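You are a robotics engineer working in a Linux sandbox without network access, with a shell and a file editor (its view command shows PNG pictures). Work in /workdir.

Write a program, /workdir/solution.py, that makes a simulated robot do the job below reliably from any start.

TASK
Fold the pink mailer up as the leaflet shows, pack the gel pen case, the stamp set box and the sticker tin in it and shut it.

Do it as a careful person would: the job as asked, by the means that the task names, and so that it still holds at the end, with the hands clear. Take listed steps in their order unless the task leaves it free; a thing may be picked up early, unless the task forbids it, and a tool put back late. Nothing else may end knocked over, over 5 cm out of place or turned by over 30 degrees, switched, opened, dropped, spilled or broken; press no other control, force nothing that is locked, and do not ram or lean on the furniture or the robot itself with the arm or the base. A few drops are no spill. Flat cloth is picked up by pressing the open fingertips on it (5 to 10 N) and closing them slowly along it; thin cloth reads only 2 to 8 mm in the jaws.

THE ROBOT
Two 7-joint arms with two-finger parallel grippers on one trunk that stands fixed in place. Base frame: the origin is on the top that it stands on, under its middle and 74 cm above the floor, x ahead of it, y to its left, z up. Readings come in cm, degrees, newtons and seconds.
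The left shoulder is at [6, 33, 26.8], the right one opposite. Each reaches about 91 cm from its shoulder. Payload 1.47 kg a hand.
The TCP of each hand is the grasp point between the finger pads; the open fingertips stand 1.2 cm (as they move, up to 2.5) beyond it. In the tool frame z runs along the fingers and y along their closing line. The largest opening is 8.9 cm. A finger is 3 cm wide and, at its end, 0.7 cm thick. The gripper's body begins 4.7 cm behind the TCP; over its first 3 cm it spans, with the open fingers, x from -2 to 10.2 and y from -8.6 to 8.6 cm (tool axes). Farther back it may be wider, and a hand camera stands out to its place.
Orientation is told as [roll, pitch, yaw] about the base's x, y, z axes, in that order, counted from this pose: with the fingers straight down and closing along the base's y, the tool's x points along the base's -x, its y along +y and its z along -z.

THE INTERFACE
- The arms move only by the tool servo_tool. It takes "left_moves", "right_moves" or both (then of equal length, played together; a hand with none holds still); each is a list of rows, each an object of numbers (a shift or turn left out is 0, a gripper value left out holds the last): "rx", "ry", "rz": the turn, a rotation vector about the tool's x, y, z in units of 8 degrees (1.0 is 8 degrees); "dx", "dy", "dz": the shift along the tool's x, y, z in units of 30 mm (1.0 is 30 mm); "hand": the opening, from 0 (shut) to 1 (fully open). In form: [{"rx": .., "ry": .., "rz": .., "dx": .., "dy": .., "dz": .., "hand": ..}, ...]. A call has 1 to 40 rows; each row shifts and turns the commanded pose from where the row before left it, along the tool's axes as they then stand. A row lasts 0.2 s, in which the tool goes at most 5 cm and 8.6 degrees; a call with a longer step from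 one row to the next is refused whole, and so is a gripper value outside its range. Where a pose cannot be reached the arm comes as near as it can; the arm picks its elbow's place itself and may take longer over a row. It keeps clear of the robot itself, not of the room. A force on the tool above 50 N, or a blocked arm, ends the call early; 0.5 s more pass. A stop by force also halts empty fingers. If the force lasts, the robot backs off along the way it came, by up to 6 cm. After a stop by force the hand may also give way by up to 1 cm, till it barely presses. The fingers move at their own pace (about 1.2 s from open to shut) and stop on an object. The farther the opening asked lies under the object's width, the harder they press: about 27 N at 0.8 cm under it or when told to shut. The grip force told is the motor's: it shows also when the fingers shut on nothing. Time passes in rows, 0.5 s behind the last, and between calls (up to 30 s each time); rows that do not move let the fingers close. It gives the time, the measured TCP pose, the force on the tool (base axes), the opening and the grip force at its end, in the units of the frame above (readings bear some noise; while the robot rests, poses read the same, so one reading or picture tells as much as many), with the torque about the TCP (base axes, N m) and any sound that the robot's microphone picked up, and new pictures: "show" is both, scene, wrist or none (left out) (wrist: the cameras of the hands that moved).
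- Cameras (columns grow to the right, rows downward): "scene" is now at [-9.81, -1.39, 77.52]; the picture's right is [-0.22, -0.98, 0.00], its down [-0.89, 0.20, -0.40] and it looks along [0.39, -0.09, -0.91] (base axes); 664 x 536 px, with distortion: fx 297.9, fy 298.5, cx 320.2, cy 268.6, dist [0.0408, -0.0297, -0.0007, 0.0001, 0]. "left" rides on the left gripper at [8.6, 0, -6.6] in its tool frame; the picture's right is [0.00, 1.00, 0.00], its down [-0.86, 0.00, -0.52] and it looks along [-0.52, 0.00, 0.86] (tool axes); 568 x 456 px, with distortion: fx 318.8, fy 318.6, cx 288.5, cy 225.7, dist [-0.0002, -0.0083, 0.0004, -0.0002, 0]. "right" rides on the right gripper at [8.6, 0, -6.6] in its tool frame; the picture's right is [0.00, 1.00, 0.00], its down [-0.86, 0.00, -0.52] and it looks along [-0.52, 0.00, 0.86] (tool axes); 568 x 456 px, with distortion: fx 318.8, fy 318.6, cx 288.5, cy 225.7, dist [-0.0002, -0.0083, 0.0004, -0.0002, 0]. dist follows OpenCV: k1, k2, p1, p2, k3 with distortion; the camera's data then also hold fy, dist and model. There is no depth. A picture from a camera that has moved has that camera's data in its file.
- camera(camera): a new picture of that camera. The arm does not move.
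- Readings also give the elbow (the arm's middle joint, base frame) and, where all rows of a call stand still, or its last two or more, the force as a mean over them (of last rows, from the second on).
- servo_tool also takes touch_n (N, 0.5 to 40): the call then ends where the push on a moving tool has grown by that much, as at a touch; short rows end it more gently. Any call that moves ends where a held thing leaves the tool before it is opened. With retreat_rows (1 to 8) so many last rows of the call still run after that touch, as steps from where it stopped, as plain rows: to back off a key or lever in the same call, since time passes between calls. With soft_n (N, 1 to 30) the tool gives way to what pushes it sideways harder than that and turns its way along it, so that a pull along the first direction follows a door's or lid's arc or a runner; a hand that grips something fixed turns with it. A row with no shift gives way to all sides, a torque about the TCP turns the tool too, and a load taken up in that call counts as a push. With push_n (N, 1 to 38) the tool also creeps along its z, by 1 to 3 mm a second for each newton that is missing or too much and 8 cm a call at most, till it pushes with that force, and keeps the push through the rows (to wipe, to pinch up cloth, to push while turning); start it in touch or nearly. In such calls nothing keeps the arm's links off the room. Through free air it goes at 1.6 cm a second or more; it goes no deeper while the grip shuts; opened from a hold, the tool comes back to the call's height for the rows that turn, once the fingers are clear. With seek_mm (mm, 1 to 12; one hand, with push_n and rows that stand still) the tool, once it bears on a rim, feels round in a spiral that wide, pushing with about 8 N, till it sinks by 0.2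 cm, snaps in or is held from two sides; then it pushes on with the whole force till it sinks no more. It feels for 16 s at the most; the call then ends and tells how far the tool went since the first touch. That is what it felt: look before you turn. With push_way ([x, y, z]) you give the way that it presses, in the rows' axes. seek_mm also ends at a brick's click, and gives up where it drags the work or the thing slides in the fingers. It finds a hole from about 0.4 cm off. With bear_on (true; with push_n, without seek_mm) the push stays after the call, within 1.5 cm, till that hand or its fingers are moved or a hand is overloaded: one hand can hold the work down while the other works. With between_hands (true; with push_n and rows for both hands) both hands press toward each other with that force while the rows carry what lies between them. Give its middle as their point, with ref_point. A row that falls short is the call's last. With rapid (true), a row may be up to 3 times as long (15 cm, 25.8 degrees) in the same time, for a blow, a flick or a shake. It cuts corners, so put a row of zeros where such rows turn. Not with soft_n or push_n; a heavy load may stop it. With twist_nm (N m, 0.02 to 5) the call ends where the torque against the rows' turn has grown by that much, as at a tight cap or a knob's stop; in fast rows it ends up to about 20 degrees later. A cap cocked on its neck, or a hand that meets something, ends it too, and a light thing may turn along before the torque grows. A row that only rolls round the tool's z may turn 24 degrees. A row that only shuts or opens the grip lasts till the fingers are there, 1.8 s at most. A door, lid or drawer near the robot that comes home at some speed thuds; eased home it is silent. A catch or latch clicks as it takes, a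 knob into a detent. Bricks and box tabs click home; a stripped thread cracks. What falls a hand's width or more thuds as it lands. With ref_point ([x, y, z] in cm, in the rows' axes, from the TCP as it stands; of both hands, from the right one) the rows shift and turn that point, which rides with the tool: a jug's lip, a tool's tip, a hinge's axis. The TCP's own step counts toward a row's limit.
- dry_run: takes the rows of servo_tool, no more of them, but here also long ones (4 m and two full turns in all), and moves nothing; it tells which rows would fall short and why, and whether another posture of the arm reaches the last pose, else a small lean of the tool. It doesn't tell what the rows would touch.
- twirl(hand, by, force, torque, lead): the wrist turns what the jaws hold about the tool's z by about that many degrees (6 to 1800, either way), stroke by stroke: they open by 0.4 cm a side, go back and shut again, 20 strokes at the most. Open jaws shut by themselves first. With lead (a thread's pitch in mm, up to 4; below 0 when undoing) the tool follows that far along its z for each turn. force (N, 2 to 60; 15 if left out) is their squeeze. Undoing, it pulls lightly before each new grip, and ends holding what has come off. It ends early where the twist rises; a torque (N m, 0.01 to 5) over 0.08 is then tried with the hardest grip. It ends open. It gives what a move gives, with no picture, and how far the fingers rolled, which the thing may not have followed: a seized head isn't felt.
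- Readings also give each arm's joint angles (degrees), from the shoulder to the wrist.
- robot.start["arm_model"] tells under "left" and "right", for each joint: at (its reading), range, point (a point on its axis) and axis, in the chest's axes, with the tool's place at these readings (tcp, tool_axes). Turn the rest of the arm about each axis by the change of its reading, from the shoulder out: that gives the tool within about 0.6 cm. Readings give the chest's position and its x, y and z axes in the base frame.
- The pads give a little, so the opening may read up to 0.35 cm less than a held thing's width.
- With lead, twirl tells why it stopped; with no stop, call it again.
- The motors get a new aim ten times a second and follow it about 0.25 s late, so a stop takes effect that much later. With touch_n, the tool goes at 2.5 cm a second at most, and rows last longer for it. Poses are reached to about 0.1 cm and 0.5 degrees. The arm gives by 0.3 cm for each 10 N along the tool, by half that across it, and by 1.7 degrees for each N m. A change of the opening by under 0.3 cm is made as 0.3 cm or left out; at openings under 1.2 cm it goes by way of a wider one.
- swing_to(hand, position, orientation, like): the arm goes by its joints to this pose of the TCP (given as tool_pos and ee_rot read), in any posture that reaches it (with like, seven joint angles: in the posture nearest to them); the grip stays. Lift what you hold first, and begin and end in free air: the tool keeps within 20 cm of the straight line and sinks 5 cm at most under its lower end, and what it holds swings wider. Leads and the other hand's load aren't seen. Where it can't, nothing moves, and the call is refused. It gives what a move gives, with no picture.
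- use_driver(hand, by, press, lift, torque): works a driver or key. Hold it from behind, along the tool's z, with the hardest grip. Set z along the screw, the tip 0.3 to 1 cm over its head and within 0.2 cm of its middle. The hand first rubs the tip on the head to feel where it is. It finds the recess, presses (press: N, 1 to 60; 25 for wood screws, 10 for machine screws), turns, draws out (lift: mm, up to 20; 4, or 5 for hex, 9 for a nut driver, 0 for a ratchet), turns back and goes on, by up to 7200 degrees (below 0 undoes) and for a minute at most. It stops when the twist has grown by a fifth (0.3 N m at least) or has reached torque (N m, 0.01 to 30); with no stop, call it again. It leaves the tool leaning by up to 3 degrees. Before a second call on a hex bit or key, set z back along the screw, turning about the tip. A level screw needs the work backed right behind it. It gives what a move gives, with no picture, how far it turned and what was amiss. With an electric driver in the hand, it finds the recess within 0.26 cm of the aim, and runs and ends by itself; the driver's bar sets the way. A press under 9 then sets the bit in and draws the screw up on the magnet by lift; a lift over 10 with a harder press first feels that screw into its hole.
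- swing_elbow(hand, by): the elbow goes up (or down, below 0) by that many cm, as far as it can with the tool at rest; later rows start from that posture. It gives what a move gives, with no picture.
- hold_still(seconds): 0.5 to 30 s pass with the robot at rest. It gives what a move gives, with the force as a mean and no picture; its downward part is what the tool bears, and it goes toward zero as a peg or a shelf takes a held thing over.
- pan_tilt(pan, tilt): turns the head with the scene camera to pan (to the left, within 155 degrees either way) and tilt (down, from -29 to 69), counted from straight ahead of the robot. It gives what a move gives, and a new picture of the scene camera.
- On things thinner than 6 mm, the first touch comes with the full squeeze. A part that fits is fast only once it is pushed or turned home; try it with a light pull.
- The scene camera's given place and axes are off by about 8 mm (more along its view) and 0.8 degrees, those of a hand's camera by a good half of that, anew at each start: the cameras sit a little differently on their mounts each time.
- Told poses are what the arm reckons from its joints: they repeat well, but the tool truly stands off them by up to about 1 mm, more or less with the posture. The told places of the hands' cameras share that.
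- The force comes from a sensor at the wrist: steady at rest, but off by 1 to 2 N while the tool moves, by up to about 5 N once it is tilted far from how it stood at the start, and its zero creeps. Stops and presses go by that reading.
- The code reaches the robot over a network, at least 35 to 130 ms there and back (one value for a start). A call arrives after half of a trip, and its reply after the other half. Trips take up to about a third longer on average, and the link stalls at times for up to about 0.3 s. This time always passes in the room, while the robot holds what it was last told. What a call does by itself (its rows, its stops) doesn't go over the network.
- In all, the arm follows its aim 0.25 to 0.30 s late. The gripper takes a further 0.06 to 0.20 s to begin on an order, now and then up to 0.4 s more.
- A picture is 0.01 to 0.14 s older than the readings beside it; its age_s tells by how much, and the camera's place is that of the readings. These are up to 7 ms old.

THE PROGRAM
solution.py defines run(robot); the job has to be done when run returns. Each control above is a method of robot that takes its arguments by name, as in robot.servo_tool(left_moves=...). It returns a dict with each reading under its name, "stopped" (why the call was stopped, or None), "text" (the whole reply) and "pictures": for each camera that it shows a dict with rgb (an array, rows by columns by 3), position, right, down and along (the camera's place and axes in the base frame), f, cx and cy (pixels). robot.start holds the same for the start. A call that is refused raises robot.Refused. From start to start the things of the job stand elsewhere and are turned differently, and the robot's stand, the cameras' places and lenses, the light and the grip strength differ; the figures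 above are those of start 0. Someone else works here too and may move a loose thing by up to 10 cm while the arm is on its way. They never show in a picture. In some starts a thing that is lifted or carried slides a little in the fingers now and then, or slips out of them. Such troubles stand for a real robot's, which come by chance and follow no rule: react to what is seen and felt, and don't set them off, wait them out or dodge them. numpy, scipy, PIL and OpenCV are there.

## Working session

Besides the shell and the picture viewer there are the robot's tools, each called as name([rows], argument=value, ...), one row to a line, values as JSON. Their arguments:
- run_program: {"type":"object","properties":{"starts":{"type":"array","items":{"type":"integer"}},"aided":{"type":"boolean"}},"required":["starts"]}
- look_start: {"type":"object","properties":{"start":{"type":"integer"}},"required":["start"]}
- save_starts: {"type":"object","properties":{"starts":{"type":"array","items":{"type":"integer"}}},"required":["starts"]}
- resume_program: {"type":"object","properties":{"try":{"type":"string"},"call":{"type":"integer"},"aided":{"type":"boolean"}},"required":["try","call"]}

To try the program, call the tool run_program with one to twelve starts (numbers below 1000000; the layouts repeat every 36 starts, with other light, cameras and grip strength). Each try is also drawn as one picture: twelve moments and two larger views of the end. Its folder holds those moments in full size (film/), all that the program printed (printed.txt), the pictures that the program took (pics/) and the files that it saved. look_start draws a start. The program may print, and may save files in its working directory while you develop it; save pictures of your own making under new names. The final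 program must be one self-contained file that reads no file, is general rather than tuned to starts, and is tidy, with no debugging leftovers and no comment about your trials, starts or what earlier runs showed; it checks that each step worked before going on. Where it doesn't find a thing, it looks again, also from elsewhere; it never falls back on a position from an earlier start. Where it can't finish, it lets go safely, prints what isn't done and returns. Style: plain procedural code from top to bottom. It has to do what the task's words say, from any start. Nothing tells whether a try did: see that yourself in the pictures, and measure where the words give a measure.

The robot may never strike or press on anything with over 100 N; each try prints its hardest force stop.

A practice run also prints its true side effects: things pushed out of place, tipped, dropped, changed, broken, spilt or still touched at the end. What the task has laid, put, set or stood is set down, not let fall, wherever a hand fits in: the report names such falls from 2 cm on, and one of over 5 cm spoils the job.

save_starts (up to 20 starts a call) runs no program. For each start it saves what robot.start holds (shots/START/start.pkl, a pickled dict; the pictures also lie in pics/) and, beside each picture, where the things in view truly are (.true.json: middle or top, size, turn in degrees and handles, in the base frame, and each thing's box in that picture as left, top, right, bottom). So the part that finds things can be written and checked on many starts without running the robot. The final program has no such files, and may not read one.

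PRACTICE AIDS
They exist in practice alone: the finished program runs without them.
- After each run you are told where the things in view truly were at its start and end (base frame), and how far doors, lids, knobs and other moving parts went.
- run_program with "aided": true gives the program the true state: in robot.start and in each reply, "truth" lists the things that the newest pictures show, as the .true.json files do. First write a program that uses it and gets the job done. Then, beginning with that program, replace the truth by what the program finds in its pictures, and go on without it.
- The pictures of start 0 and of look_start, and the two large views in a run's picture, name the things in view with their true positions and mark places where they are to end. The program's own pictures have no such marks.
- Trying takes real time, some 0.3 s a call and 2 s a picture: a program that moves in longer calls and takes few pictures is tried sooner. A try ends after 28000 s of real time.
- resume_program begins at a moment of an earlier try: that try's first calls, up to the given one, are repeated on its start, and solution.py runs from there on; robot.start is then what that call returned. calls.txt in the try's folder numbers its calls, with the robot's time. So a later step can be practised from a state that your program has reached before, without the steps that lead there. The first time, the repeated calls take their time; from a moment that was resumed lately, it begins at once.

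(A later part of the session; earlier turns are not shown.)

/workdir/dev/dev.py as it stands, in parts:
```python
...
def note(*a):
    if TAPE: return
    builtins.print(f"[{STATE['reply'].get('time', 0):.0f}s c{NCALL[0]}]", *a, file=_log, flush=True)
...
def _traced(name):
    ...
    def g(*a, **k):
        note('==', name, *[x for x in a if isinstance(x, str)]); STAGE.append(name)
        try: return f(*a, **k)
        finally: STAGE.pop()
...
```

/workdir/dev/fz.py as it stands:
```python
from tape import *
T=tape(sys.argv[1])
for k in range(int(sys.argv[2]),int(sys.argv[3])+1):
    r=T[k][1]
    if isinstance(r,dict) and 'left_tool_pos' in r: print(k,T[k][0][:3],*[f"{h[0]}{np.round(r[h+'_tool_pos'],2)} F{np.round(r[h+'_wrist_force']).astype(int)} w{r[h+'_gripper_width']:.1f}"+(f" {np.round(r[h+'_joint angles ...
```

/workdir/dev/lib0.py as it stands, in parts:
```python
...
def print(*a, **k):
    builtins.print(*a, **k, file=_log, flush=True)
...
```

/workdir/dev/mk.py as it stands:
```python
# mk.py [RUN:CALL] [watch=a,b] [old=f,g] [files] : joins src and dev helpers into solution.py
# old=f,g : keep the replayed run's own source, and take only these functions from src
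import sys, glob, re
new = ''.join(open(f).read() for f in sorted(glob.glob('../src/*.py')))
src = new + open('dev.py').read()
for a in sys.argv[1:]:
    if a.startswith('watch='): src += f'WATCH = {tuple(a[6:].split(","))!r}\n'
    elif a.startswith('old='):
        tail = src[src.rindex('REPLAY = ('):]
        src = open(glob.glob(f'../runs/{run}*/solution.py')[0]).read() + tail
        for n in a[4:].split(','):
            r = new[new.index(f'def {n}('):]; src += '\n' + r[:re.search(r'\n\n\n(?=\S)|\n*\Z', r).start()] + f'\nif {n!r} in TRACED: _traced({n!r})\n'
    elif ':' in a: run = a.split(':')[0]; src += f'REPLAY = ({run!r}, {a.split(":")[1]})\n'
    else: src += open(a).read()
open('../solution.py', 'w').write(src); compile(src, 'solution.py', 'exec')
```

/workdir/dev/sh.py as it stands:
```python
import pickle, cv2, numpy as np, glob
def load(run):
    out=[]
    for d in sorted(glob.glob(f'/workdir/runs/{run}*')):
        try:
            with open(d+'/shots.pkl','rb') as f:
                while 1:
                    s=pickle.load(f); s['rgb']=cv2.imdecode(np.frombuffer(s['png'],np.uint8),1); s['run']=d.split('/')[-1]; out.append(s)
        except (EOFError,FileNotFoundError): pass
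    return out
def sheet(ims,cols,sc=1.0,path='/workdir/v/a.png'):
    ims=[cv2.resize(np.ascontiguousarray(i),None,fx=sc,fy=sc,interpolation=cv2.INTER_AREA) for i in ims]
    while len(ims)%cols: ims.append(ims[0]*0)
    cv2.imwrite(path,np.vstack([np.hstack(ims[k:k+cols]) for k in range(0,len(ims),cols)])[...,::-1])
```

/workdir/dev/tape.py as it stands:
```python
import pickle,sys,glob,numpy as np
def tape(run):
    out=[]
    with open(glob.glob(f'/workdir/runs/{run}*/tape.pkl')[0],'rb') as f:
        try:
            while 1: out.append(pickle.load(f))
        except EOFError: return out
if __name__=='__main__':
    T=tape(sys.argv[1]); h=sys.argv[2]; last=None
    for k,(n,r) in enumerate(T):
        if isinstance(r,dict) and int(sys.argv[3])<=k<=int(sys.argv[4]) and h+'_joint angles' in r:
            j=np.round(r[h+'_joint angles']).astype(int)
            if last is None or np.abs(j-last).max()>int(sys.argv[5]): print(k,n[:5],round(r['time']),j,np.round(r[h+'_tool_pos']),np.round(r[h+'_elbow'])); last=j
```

```bash
cd /workdir/dev; python3 fz.py 103_start438 64 83 right | sed 's/ l\[.*\] w[0-9.]* r/ r/'; python3 fz.py 100_start438 70 77 right | sed 's/ l\[.*\] w[0-9.]* r/ r/'; python3 - <<'EOF'
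from tape import *
import glob
for d in sorted(glob.glob('../runs/10[03]_*')):
    T=tape(d[8:]); g=[(r['left_gripper_force'],r['right_gripper_force']) for n,r in T if isinstance(r,dict) and 'left_gripper_force' in r]
    L=open(d+'/log.txt').read()
    import re
    print(d[8:],np.max(g,0),re.findall(r'pressed (\d+ \d+)',L))
EOF
```

```text
64 ser r[26.4  -8.2  22.95] F[0 0 0] w0.0 [ 63 -65 -23 177 -33  28  15]
65 ser r[44.95 -4.24 26.23] F[0 0 0] w0.0 [ 98 -12 -67 121  14  55  14]
66 ser r[44.87 -4.24 26.15] F[0 0 0] w0.0 [ 98 -12 -67 121  14  55  14]
67 ser r[44.88 -4.25 26.15] F[0 0 0] w0.0 [ 98 -12 -67 121  14  55  14]
68 ser r[44.88 -4.24 26.15] F[0 0 0] w0.0 [ 98 -12 -67 121  14  55  14]
69 hol r[44.88 -4.25 26.15] F[0 0 0] w0.0 [ 98 -12 -67 121  14  55  14]
70 ser r[44.88 -4.24 26.16] F[0 0 0] w0.0 [ 98 -13 -67 121  14  55  14]
71 ser r[44.88 -4.25 26.15] F[ 0  0 -1] w0.0 [ 98 -12 -67 121  14  55  14]
72 ser r[4.616e+01 4.000e-02 2.412e+01] F[ 0  0 -1] w0.0 [103  11 -77 115  40  61  -2]
74 ser r[46.15 -0.11 24.1 ] F[0 0 0] w0.0 [104  10 -77 115  40  60  -1]
75 ser r[36.03  7.   24.17] F[0 0 0] w0.0 [ 98 -12 -47 132   7  35  54]
76 ser r[36.09  7.04 24.17] F[0 0 0] w0.0 [ 98 -12 -47 131   7  35  53]
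78 ser r[34.47 18.45  4.63] F[-1  0  0] w0.0 [ 175  -79 -102  128   41  -42  -20]
79 hol r[34.46 18.44  4.63] F[-1  0  0] w0.0 [ 175  -79 -102  128   41  -42  -20]
80 ser r[29.49 17.57  4.14] F[0 0 0] w0.0 [ 175 -104  -91  131   40  -62  -38]
81 hol r[29.46 17.54  4.11] F[0 0 0] w0.0 [ 175 -104  -91  131   40  -62  -38]
82 ser r[31.15  4.83 12.99] F[0 0 0] w0.0 [150 -94 -78 151  62 -60 -43]
83 ser r[17.01 11.09 14.04] F[ 0  0 -1] w0.0 [176 -28 -94 164  24 -44  49]
70 ser r[35.92  7.23 24.24] F[ 0  0 -1] w0.0 [ 52  -8  -2 131  21  37  44]
72 ser r[34.41 18.5   4.67] F[-1  0 -1] w0.0 [ 64  28  -6 120 133  27 -58]
73 hol r[34.43 18.47  4.69] F[-1  0 -1] w0.0 [ 64  28  -6 120 134  27 -58]
74 ser r[27.99 19.36  3.55] F[ 0 -3 -1] w0.0 [ 70  27  -4 124 148  26 -69]
75 hol r[27.98 19.37  3.55] F[ 0 -2  0] w0.0 [ 70  27  -4 124 148  26 -69]
76 ser r[29.81  6.88 12.61] F[0 0 0] w0.0 [ 59  -2  -3 147 125  24 -54]
77 ser r[29.87  6.88 14.49] F[0 1 0] w0.0 [ 59  -5  -3 147 120  22 -48]
100_start415 [28.1 28.5] ['10 13', '4 10']
100_start419 [28.  28.3] ['10 11', '3 10']
100_start426 [26.2 28.6] ['10 17', '3 12']
100_start433 [28.5 28.7] ['10 14']
100_start434 [28.2 28.8] ['10 12']
100_start436 [23.2 22.8] ['10 13', '3 10']
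100_start437 [28.6 28.6] ['10 12']
100_start438 [20.2 18.3] ['10 8', '3 8']
103_start438 [17.7 17.1] []
103_start439 [18.1 18.3] ['10 8', '6 27', '11 8', '6 4']
103_start440 [28.3 28.3] ['10 14']
103_start441 [28.5 28.8] ['10 11']
103_start442 [27.9 28.3] ['10 13', '5 10']
103_start444 [25.9 25.5] ['10 14', '4 11']
103_start445 [20.  20.7] ['10 10', '4 8']
103_start446 [28.5 25.9] ['10 12']
```

```bash
cd /workdir/dev; python3 fz.py 103_start439 96 112; python3 fz.py 103_start444 124 136; python3 - <<'EOF'
from off import *
ims=[]
for run,cs in (('103_start444',(114,131)),('103_start439',(103,111))):
  for s in load(run):
    if s['call'] in cs: ims.append(s['rgb']); print(s['call'],{k:round(v) for k,v in s['folds'].items() if abs(v)>1}, [ (t['centre'],t['yaw'],t['tilt']) for t in s['truth'] if t['name']=='pink mailer'])
sheet(ims,2,1.0)
EOF
```

```text
96 ser l[ 44.34 -21.17   3.5 ] F[ 0 -1  2] w0.3 r[ 49.91 -31.29  13.24] F[0 1 0] w3.0
97 ser l[ 44.32 -21.14   3.5 ] F[1 0 3] w0.3 r[ 48.37 -48.25  24.14] F[0 1 0] w0.0
99 ser l[ 44.16 -21.31   3.79] F[-1 -1  7] w0.3 r[ 32.82 -34.92  12.81] F[2 3 1] w0.0
100 hol l[ 44.16 -21.31   3.79] F[-1 -1  6] w0.3 r[ 32.77 -34.96  12.78] F[2 3 1] w0.0
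101 ser l[ 44.25 -21.18   3.6 ] F[-1  1  5] w0.3 r[ 43.99 -47.98  16.4 ] F[ 0  1 -1] w0.0
102 ser l[ 44.25 -21.19   3.6 ] F[-1  0  4] w0.3 r[ 48.03 -48.42  24.2 ] F[0 1 0] w0.0
104 ser l[ 44.3  -21.13   3.35] F[0 0 0] w0.0 r[ 45.53 -37.39   4.56] F[ 0  1 -1] w0.0
105 ser l[ 44.23 -20.83   3.45] F[0 0 0] w0.0 r[ 45.56 -37.44   4.67] F[ 0  1 -1] w0.0
106 hol l[ 44.24 -20.85   3.46] F[0 0 0] w0.0 r[ 45.55 -37.44   4.65] F[ 0  1 -1] w0.0
107 ser l[ 44.25 -20.83   3.45] F[0 0 0] w0.0 r[ 39.91 -36.97   3.4 ] F[ 0  1 -1] w0.0
108 hol l[ 44.25 -20.83   3.45] F[0 0 0] w0.0 r[ 39.93 -37.     3.41] F[ 0  1 -1] w0.0
109 ser l[ 44.25 -20.83   3.46] F[0 0 0] w0.0 r[ 41.69 -49.48  12.54] F[ 0  1 -1] w0.0
110 ser l[ 44.24 -20.83   3.43] F[0 0 0] w0.0 r[ 47.82 -48.57  24.25] F[0 2 0] w0.0
112 ser l[ 44.25 -20.82   3.44] F[0 0 0] w0.0 r[ 53.74 -49.63  30.32] F[0 0 0] w0.0
124 ser l[ 38.52 -14.55   3.39] F[-3  3 12] w0.3 r[ 42.57 -41.85  24.26] F[1 0 0] w0.0
125 ser l[ 38.54 -14.44   3.43] F[0 0 3] w0.3 r[ 42.57 -41.84  24.26] F[0 0 0] w0.0
126 ser l[ 38.55 -14.4    3.43] F[0 0 3] w0.3 r[ 36.29 -51.18  12.8 ] F[1 0 2] w0.0
127 ser l[ 38.53 -13.94   4.76] F[0 0 0] w0.7 r[ 36.28 -51.16  12.78] F[1 0 1] w0.0
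128 ser l[ 38.57 -13.89   4.81] F[0 0 0] w0.3 r[ 36.63 -46.81   4.55] F[1 0 1] w0.0
129 ser l[ 38.66 -14.44   3.58] F[1 0 4] w0.3 r[ 36.61 -46.83   4.56] F[ 1 -1  1] w0.0
130 ser l[ 38.65 -14.41   3.56] F[1 0 4] w0.3 r[ 36.59 -46.48   6.68] F[1 0 1] w1.0
132 ser l[ 38.65 -14.4    3.54] F[1 0 3] w0.3 r[ 37.13 -37.75  12.19] F[1 0 1] w5.0
133 ser l[ 38.55 -14.37   3.39] F[ 0 -1  2] w0.3 r[ 37.77 -32.74   3.53] F[0 4 3] w3.5
134 ser l[ 38.55 -14.35   3.39] F[ 0 -1  2] w0.3 r[ 37.77 -32.74   3.52] F[0 4 3] w3.5
135 ser l[ 38.55 -14.35   3.39] F[ 0 -1  2] w0.3 r[ 37.85 -32.74   3.3 ] F[0 3 6] w3.5
136 ser l[ 38.56 -14.38   3.39] F[ 1 -1  1] w0.3 r[ 37.96 -32.56   3.6 ] F[0 3 2] w3.2
114 {'left front ear': 90, 'left back ear': 91, 'front': 85, 'back': 84, 'left wing': 1, 'lid': -20, 'right front ear': 93, 'right back ear': 89} [([37.4, -23.6, 0.2], 86.0, 0)]
131 {'left back ear': 74, 'left front ear': 86, 'right front ear': 93, 'left wing': 1, 'back': 89, 'front': 52} [([34.2, -24.7, 0.2], 71.0, 0)]
103 {'left front ear': 91, 'left back ear': 91, 'front': 83, 'back': 84, 'left wing': 1, 'lid': -19} [([43.0, -30.3, 0.2], 85.0, 0)]
111 {'front': 50, 'left front ear': 96, 'back': 73, 'left back ear': 90, 'right front ear': 38, 'lid': -18} [([41.3, -21.2, 0.2], 76.0, 0)]
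```

View /workdir/v/a.png

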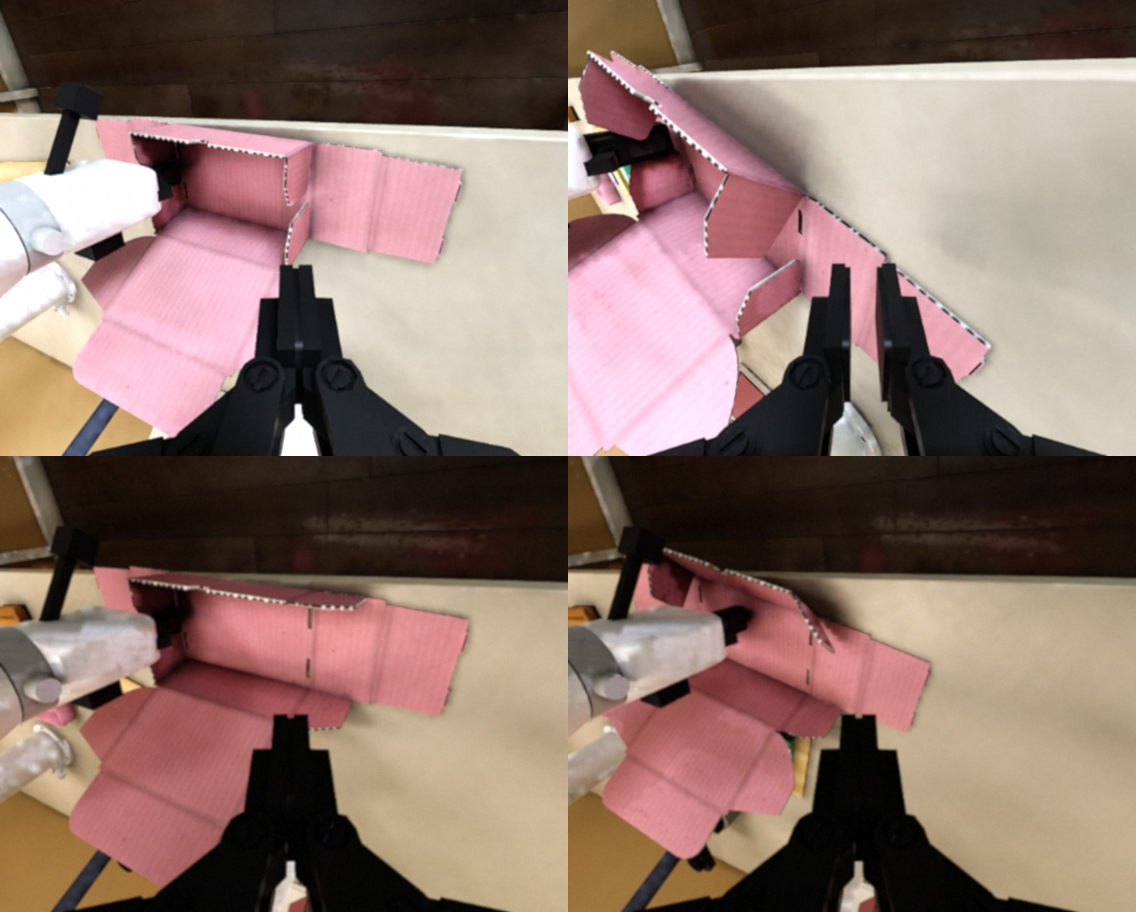

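```bash
cd /workdir/dev; cat >> dev.py <<'EOF'
STOP = None
class _Stop(Exception): pass
_run = run
def run(robot):
    try: _run(robot)
    except _Stop: builtins.print('dev stop')
EOF
python3 - <<'EOF'
s=open('dev.py').read()
s=s.replace("        note('==', name, *[x for x in a if isinstance(x, str)]); STAGE.append(name)\n","        if name == STOP and not TAPE: raise _Stop\n        note('==', name, *[x for x in a if isinstance(x, str)]); STAGE.append(name)\n")
open('dev.py','w').write(s)
s=open('mk.py').read()
s=s.replace("    elif a.startswith('old='):","    elif a.startswith('stop='): src += f'STOP = {a[5:]!r}\\n'\n    elif a.startswith('old='):")
open('mk.py','w').write(s)
EOF
grep -n 'swing' ../runs/103_start439/calls.txt; sed -n 95,104p ../runs/103_start439/calls.txt; python3 mk.py 103_start439:96 watch=fold_ears,bend_lid_back stop=roll_side
```

```text
2:2 5.5 s swing_to
4:4 11.2 s swing_to
95 183.0 s servo_tool
96 186.8 s servo_tool
97 186.9 s camera
98 190.4 s servo_tool
99 193.9 s hold_still
100 196.3 s servo_tool
101 197.9 s servo_tool
102 197.9 s camera
103 201.3 s servo_tool
104 202.2 s servo_tool
```

```bash
cd /workdir/src; wc -l *.py; cat a_core.py b_arm.py
```

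```text
  249 a_core.py
  182 b_arm.py
   49 c_blank.py
  253 d_sight.py
  143 e_ways.py
  210 f_plan.py
  807 g_steps.py
 1893 total
"""Folds the pink mailer, packs the gel pen case, the stamp set box and the sticker tin in it and shuts it."""
import re

import numpy as np
import cv2
from scipy import ndimage
from scipy.spatial.transform import Rotation

# Lengths are in cm, angles in degrees, forces in newtons. A pose is a 4 x 4 matrix.
HANDS = ('left', 'right')
SIDE = {'left': 1, 'right': -1}
OTHER = {'left': 'right', 'right': 'left'}
X, Y, Z = np.eye(3)
FULL = 8.88
TOOL_DOWN = np.diag([-1.0, 1.0, -1.0])
STATE = {}


class Trouble(Exception):
    """A step has failed and cannot be made good."""


class Slip(Trouble):
    """The mailer has come out of the fingers and has to be taken anew."""


# ---------------------------------------------------------------- geometry

def sin(a):
    return np.sin(np.radians(a))


def cos(a):
    return np.cos(np.radians(a))


def unit(v):
    return np.asarray(v, float) / np.linalg.norm(v)


def turn(axis, angle):
    return Rotation.from_rotvec(np.radians(angle) * np.asarray(axis, float)).as_matrix()


def pose(position, axes=np.eye(3)):
    T = np.eye(4)
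    T[:3, :3] = axes
    T[:3, 3] = position
    return T


def shift(x=0.0, y=0.0, z=0.0):
    return pose([x, y, z])


def about(point, axis, angle):
    """The turn about an axis through a point."""
    R = turn(axis, angle)
    return pose(np.asarray(point, float) - R @ point, R)


def flat_pose(x, y, yaw, z=0.0):
    return pose([x, y, z], turn(Z, yaw))


def yaw_of(T):
    return np.degrees(np.arctan2(T[1, 0], T[0, 0]))


def apply(T, points):
    return np.asarray(points, float) @ T[:3, :3].T + T[:3, 3]


def carried(frames, points):
    """Points as they lie in each of many frames."""
    return np.einsum('nij,kj->nki', frames[:, :3, :3], np.asarray(points, float)) + frames[:, None, :3, 3]


def inverse(T):
    return pose(-T[:3, :3].T @ T[:3, 3], T[:3, :3].T)


def tool_axes(wrist_side, camera_side):
    """Tool axes with the wrist and the camera towards the given sides of the fingertips."""
    z = -unit(wrist_side)
    x = unit(camera_side - z * np.dot(camera_side, z))
    return np.column_stack([x, np.cross(z, x), z])


def tip_length(width):
    """How far the fingertips stand beyond the TCP at this opening."""
    return np.sqrt(5.5 ** 2 - (width / 2 - 0.9) ** 2) - 3.0


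def fingers_at(point, axes, width=0.0, spot=(0.0, 0.0)):
    """The waypoint (pose, opening) that puts a spot (tool x, y) of the fingertips' plane on a point."""
    return pose(np.asarray(point, float) - axes @ [spot[0], spot[1], tip_length(width)], axes), width


def placed(T, waypoints):
    return [(T @ P, width) for P, width in waypoints]


# ---------------------------------------------------------------- moving

def measured(hand):
    reply = STATE['reply']
    axes = Rotation.from_euler('xyz', reply[hand + '_ee_rot'], degrees=True).as_matrix() @ TOOL_DOWN
    return pose(reply[hand + '_tool_pos'], axes)


def force(hand):
    return np.array(STATE['reply'][hand + '_wrist_force'], float)


def opening(hand):
    return STATE['reply'][hand + '_gripper_width']


def joints(hand):
    return np.array(STATE['reply'][hand + '_joint angles'], float)


def aim(hand):
    """The waypoint that the hand was last told."""
    return STATE['aim'][hand]


def take_measured_aim(hand):
    STATE['aim'][hand] = measured(hand), STATE['aim'][hand][1]


def split_into_rows(ways, step, swivel):
    """Waypoints for every row, per hand, from the hands' aims along their ways."""
    last = {hand: aim(hand) for hand in ways}
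    rows = {hand: [] for hand in ways}
    for targets in zip(*ways.values()):
        legs = {}
        for hand, (T, width) in zip(ways, targets):
            start = last[hand][0]
            legs[hand] = T[:3, 3] - start[:3, 3], Rotation.from_matrix(start[:3, :3].T @ T[:3, :3]).as_rotvec(), width
        count = int(max(max(1, np.ceil(np.linalg.norm(d) / step - 1e-6), np.ceil(np.degrees(np.linalg.norm(r)) / swivel - 1e-6))
                        for d, r, _ in legs.values()))
        for hand, (d, r, width) in legs.items():
            start, start_width = last[hand]
            for k in np.arange(1, count + 1) / count:
                axes = start[:3, :3] @ Rotation.from_rotvec(k * r).as_matrix()
                rows[hand].append((pose(start[:3, 3] + k * d, axes), start_width + k * (width - start_width)))
            last[hand] = rows[hand][-1]
    return rows


def row_between(a, b):
    step = inverse(a[0]) @ b[0]
    values = np.r_[step[:3, 3] / 3.0, Rotation.from_matrix(step[:3, :3]).as_rotvec(degrees=True) / 8.0]
    row = dict(zip(('dx', 'dy', 'dz', 'rx', 'ry', 'rz'), map(float, values)))
    if abs(a[1] - b[1]) > 1e-6:
        row['hand'] = float(np.clip(b[1] / FULL, 0, 1))
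    return row


def take_reply(reply):
    STATE['reply'] = reply
    STATE['clicks'] += sum(line.count('click') for line in reply['text'].splitlines() if line.startswith('heard'))
    return reply


def move_hands(ways, step=3.0, swivel=8.0, carrying=False, resumes=3, **options):
    """Takes one or both hands along their waypoints. Tells whether they got to the end."""
    rows = split_into_rows(ways, step, swivel)
    count = len(next(iter(rows.values())))
    for first in range(0, count, 40):
        moves = {}
        for hand in rows:
            part = [aim(hand)] + rows[hand][first:first + 40]
            moves[hand + '_moves'] = [row_between(a, b) for a, b in zip(part, part[1:])]
            STATE['aim'][hand] = part[-1]
        reply = take_reply(STATE['robot'].servo_tool(**moves, **options))
        if reply['stopped']:
            note('stopped:', reply['stopped'])
            # A stop drops the aims of both hands. One for card that parts from the fingers does no harm.
            row = re.search(r'row (\d+)', reply['stopped'])
            at = min(first + (int(row.group(1)) if row else 40), count) - 1
            rest = {hand: rows.get(hand, [aim(hand)] * count)[at:] for hand in HANDS}
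            for hand in HANDS:
                STATE['aim'][hand] = measured(hand), rest[hand][0][1]
            if carrying or not resumes or 'left the tool' not in reply['stopped']:
                return False
            return move_hands(rest, step, swivel, resumes=resumes - 1, **options)
        short = [hand for hand in rows if pose_gap(measured(hand), aim(hand)[0]) > 2.5 + 0.1 * np.linalg.norm(force(hand))]
        for hand in short:
            note('short:', hand, round(pose_gap(measured(hand), aim(hand)[0]), 1), joints(hand), [l for l in reply['text'].splitlines() if not l.startswith(('left_', 'right_', 'chest', 'head', 'time', 'truth'))])
            take_measured_aim(hand)
        if short:
            return False
    return True


def pose_gap(A, B):
    """The distance between two poses, a degree counting as 0.2 cm."""
    step = inverse(A) @ B
    return np.linalg.norm(step[:3, 3]) + 0.2 * np.degrees(Rotation.from_matrix(step[:3, :3]).magnitude())


def move(hand, way, step=3.0, swivel=8.0, **options):
    return move_hands({hand: way}, step, swivel, **options)


def nudge(hand, offset, step=3.0, **options):
    T, width = aim(hand)
    return move(hand, [(pose(offset) @ T, width)], step, **options)


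def grip(hand, width):
    """Opens or shuts the fingers and gives the opening that they reach."""
    STATE['aim'][hand] = aim(hand)[0], width
    if take_reply(STATE['robot'].servo_tool(**{hand + '_moves': [{'hand': float(width / FULL)}, {'dx': 0.0}]}))['stopped']:
        note('grip stopped', STATE['reply']['stopped'])
        aims = {h: [aim(h)] * 4 for h in HANDS}
        for h in HANDS:
            take_measured_aim(h)
        move_hands(aims)
    return opening(hand)


def wait(seconds):
    take_reply(STATE['robot'].hold_still(seconds=float(seconds)))


def lag(hand):
    """How far a hand stands above the pose that it was told."""
    return measured(hand)[2, 3] - aim(hand)[0][2, 3]


def press_down(hand, push, give=0.0):
    """Lowers a hand that hovers just over something until it bears on it with this force, or as nearly as the arm's give allows.
    It may yield (cm for each newton) to what pushes it sideways."""
    zero = force(hand)
    nudge(hand, -0.7 * Z, 0.35)
    for _ in range(9):
        felt = force(hand) - zero
        down, aside = np.clip(min((push - felt[2]) / 30, 3.1 - lag(hand)), 0, 0.6), give * felt[:2]
        if down < push / 200 and np.linalg.norm(aside) < 0.12:
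            break
        if not nudge(hand, [*aside, -down], 0.3) and 'blocked' in (STATE['reply']['stopped'] or ''):
            return False
    return force(hand)[2] - zero[2] > 0.6 * push


# ---------------------------------------------------------------- the arms' reach

SHORTEST, UPRIGHT_SHORTEST, LONGEST = 14.5, 11.5, 62.0


def load_arms(start):
    chest = pose(start['chest position'], np.array(start['chest axes']).T)
    STATE['arms'] = {}
    for hand in HANDS:
        model = start['arm_model'][hand]
        axes = np.array([unit(a) for a in model['axis']]) @ chest[:3, :3].T
        cross = np.array([np.cross(np.eye(3), a) for a in axes])
        tool = chest @ pose(model['tcp'], Rotation.from_matrix(np.array(model['tool_axes']).T).as_matrix())
        STATE['arms'][hand] = dict(at=np.array(model['at']), range=np.array(model['range']), axes=axes, cross=cross,
                                   cross2=cross @ cross, points=apply(chest, model['point']), tool=tool)


def forward(hand, angles):
    """The tool's pose and the joints' points and axes at these joint angles."""
    arm = STATE['arms'][hand]
    change = np.radians(angles - arm['at'])[:, None, None]
    turns = np.eye(3) + np.sin(change) * arm['cross'] + (1 - np.cos(change)) * arm['cross2']
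    R, p, points, axes = np.eye(3), np.zeros(3), np.empty((7, 3)), np.empty((7, 3))
    for i in range(7):
        points[i], axes[i] = R @ arm['points'][i] + p, R @ arm['axes'][i]
        R = R @ turns[i]
        p = points[i] - R @ arm['points'][i]
    return pose(p, R) @ arm['tool'], points, axes


def solve_joints(hand, T, angles, rounds=40, settle=0):
    """Joint angles near the given ones that reach a pose, or None. The first `settle` rounds also ease the posture."""
    low, high = (STATE['arms'][hand]['range'] + [4, -4]).T
    for k in range(rounds):
        now, points, axes = forward(hand, angles)
        error = np.r_[T[:3, 3] - now[:3, 3], 25 * cv2.Rodrigues(T[:3, :3] @ now[:3, :3].T)[0].ravel()]
        size = np.linalg.norm(error)
        if size < 0.1 and k >= settle:
            return angles
        J = np.vstack([np.cross(axes, now[:3, 3] - points).T, 25 * axes.T])
        J_inv = J.T @ np.linalg.inv(J @ J.T + 2.0 * np.eye(6))
        change = J_inv @ error * min(1, 12 / (size + 1e-9))
        if k < settle:
            ease = -0.3 * ((2 * angles - low - high) / (high - low)) ** 5 - np.radians(angles) * [0, 0, 0.1, 0, 0.03, 0, 0]
            change += ease - J_inv @ (J @ ease)
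        angles = np.clip(angles + np.degrees(change), low, high)
    return None


def strain(hand, angles):
    low, high = STATE['arms'][hand]['range'].T
    return np.sum(((2 * angles - low - high) / (high - low)) ** 6) + np.radians(angles) ** 2 @ [0, 0, 0.3, 0, 0.05, 0, 0]


def posture_for(hand, T):
    """Easy joint angles for a pose, or None."""
    arm = STATE['arms'][hand]
    wrist = apply(T, [0, 0, -25]) - arm['points'][0]
    bearing = np.degrees(np.arctan2(wrist[1], wrist[0])) * np.sign(arm['axes'][0][2])
    found = []
    for twist, bend in ((0, 70), (70, 70), (-70, 70), (0, -20)):
        for roll in (-100, 100):
            found.append(solve_joints(hand, T, np.array([bearing, 10, 0, 90, twist, bend, roll], float), 60, 35))
    return min((angles for angles in found if angles is not None), key=lambda angles: strain(hand, angles), default=None)


def swing(hand, waypoint):
    """Goes by the joints to a waypoint in free air, in an easy posture."""
    T, width = waypoint
    angles = posture_for(hand, T)
    if angles is None:
        note('no posture', hand, T[:3, 3])
        return False
    orientation = Rotation.from_matrix(T[:3, :3] @ TOOL_DOWN).as_euler('xyz', degrees=True)
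    try:
        take_reply(STATE['robot'].swing_to(hand=hand, position=T[:3, 3].tolist(), orientation=orientation.tolist(), like=angles.tolist()))
    except STATE['robot'].Refused as why:
        note('swing refused', hand, why)
        return False
    if STATE['reply']['stopped'] or pose_gap(measured(hand), T) > 1.0:
        note('swing stopped', STATE['reply']['stopped'])
        take_measured_aim(hand)
        return False
    STATE['aim'][hand] = T, aim(hand)[1]
    return True


def untwist(hand):
    """Where a free arm has wound itself into a strained posture, swings it into an easy one, high over the table."""
    here, now = aim(hand), strain(hand, joints(hand))
    if now < 0.7:
        return
    above = eased(hand, (shift(z=max(40 - here[0][2, 3], 0)) @ here[0], here[1]))
    angles = posture_for(hand, above[0])
    if angles is not None and strain(hand, angles) < now - 0.45:
        note('untwist', hand, joints(hand).round(), angles.round())
        move(hand, [above], 4.5)
        swing(hand, above)
        move(hand, [here], 4.5)


def shoulder(hand):
    return STATE['arms'][hand]['points'][0]


def stretch(hand, T):
    """How far the middle of the wrist is from the shoulder, for one pose of the tool or for many."""
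    z = T[..., :3, 2]
    line = T[..., :3, 3] - 26.9 * z - shoulder(hand)
    along = np.sum(line * z, axis=-1)
    return np.hypot(along, np.linalg.norm(line - along[..., None] * z, axis=-1) - 7.6)


def wrist_roll(hand, T):
    """How far the camera's side is turned from the way that the arm points."""
    out = T[..., :2, 3] - 26.9 * T[..., :2, 2] - shoulder(hand)[:2]
    return (np.degrees(np.arctan2(T[..., 1, 0], T[..., 0, 0]) - np.arctan2(out[..., 1], out[..., 0])) + 180) % 360 - 180


def eased(hand, waypoint):
    """The waypoint, with the wrist leaning towards the shoulder as far as the arm's length asks."""
    T, width = waypoint
    tips = apply(T, [0, 0, tip_length(width)])
    for _ in range(90):
        if stretch(hand, T) <= LONGEST:
            break
        T = about(tips, unit(np.cross(shoulder(hand) - tips, T[:3, 2])), 0.5) @ T
    return T, width


def polar(hand, T, roll):
    """A pose as seen from the shoulder: bearing, distance, height, the camera's roll (near the given one) and the lean."""
    x, y, z = T[:3, 3] - shoulder(hand) * [1, 1, 0]
    bearing = np.degrees(np.arctan2(y, x))
    axis = np.cross(-Z, T[:3, 2])
    lean = axis / np.sinc(np.arccos(np.clip(-T[2, 2], -1, 1)) / np.pi)
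    heading = yaw_of(Rotation.from_rotvec(-lean).as_matrix() @ T[:3, :3])
    return np.array([bearing, np.hypot(x, y), z, roll + (heading - bearing - roll + 180) % 360 - 180, *lean[:2]])


def round_shoulder(hand, start, end, height=0.0):
    """A way between two waypoints that goes round the shoulder, no lower than a height."""
    roll = wrist_roll(hand, start[0])
    if abs(roll) > 120 and pose_gap(start[0], measured(hand)) < 3:
        roll = SIDE[hand] * joints(hand)[6]
    ends = np.array([polar(hand, start[0], roll), polar(hand, end[0], wrist_roll(hand, end[0]))])
    ends[:, 2] = np.maximum(ends[:, 2], height)
    count = 2 + int(np.max(np.abs(ends[1] - ends[0])[:4] / [12, 12, 12, 30]))
    way = []
    for bearing, distance, z, roll, *lean in np.linspace(*ends, count):
        axes = Rotation.from_rotvec([*lean, 0]).as_matrix() @ turn(Z, bearing + roll + 180) @ TOOL_DOWN
        way.append(eased(hand, (pose(shoulder(hand) * [1, 1, 0] + [distance * cos(bearing), distance * sin(bearing), z], axes), end[1])))
    return way + [end] if pose_gap(way[-1][0], end[0]) > 0.1 else way


def travel(hand, waypoint, height=0.0, step=4.5, carrying=False):
    """Takes a hand through free air to a waypoint, no lower than a height on the way."""
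    way = round_shoulder(hand, aim(hand), waypoint, height)
    if move(hand, way, step, 8.4, carrying=carrying):
        return True
    above = max(way[-2:], key=lambda w: w[0][2, 3]) if height else waypoint
    return not STATE['reply']['stopped'] and swing(hand, above) and move(hand, [waypoint], step, carrying=carrying)


def hand_balls(width):
    """Balls (middle in the tool's frame, radius) that cover a hand and its wrist."""
    tip = tip_length(width)
    fingers = [(x, s * (width / 2 + y), tip - z, r) for s in (1, -1)
               for x, y, z, r in ((0.8, 0.3, 0.7, 1.0), (-0.8, 0.3, 0.7, 1.0), (0, 0.6, 2.2, 1.7), (0, 1.0, 4.2, 1.8), (0, 2.6, 6.3, 2.0))]
    return np.array(fingers + [(0, 0, -6.5, 2.8), (0, 4.5, -7.5, 2.4), (0, -4.5, -7.5, 2.4), (8.8, 0, -6.8, 3.0), (6, 0, -10, 3.0),
                               (-3.5, 0, -10.6, 3.0), (0, 0, -11.5, 5.0), (0, 0, -17, 4.8), (0, 0, -22, 4.8), (0, 0, -27, 5.2)])


def robot_balls(hand):
    """Balls in the base frame that cover an arm as it stands."""
    balls = hand_balls(opening(hand))
    _, points, _ = forward(hand, joints(hand))
    chain = [points[0] * [1, 1, 0], points[0], points[3], points[5], points[6]]
    links = [np.r_[p, 6.5] for a, b in zip(chain, chain[1:]) for p in np.linspace(a, b, 8)]
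    return np.vstack([np.c_[apply(measured(hand), balls[:, :3]), balls[:, 3]], links])
```

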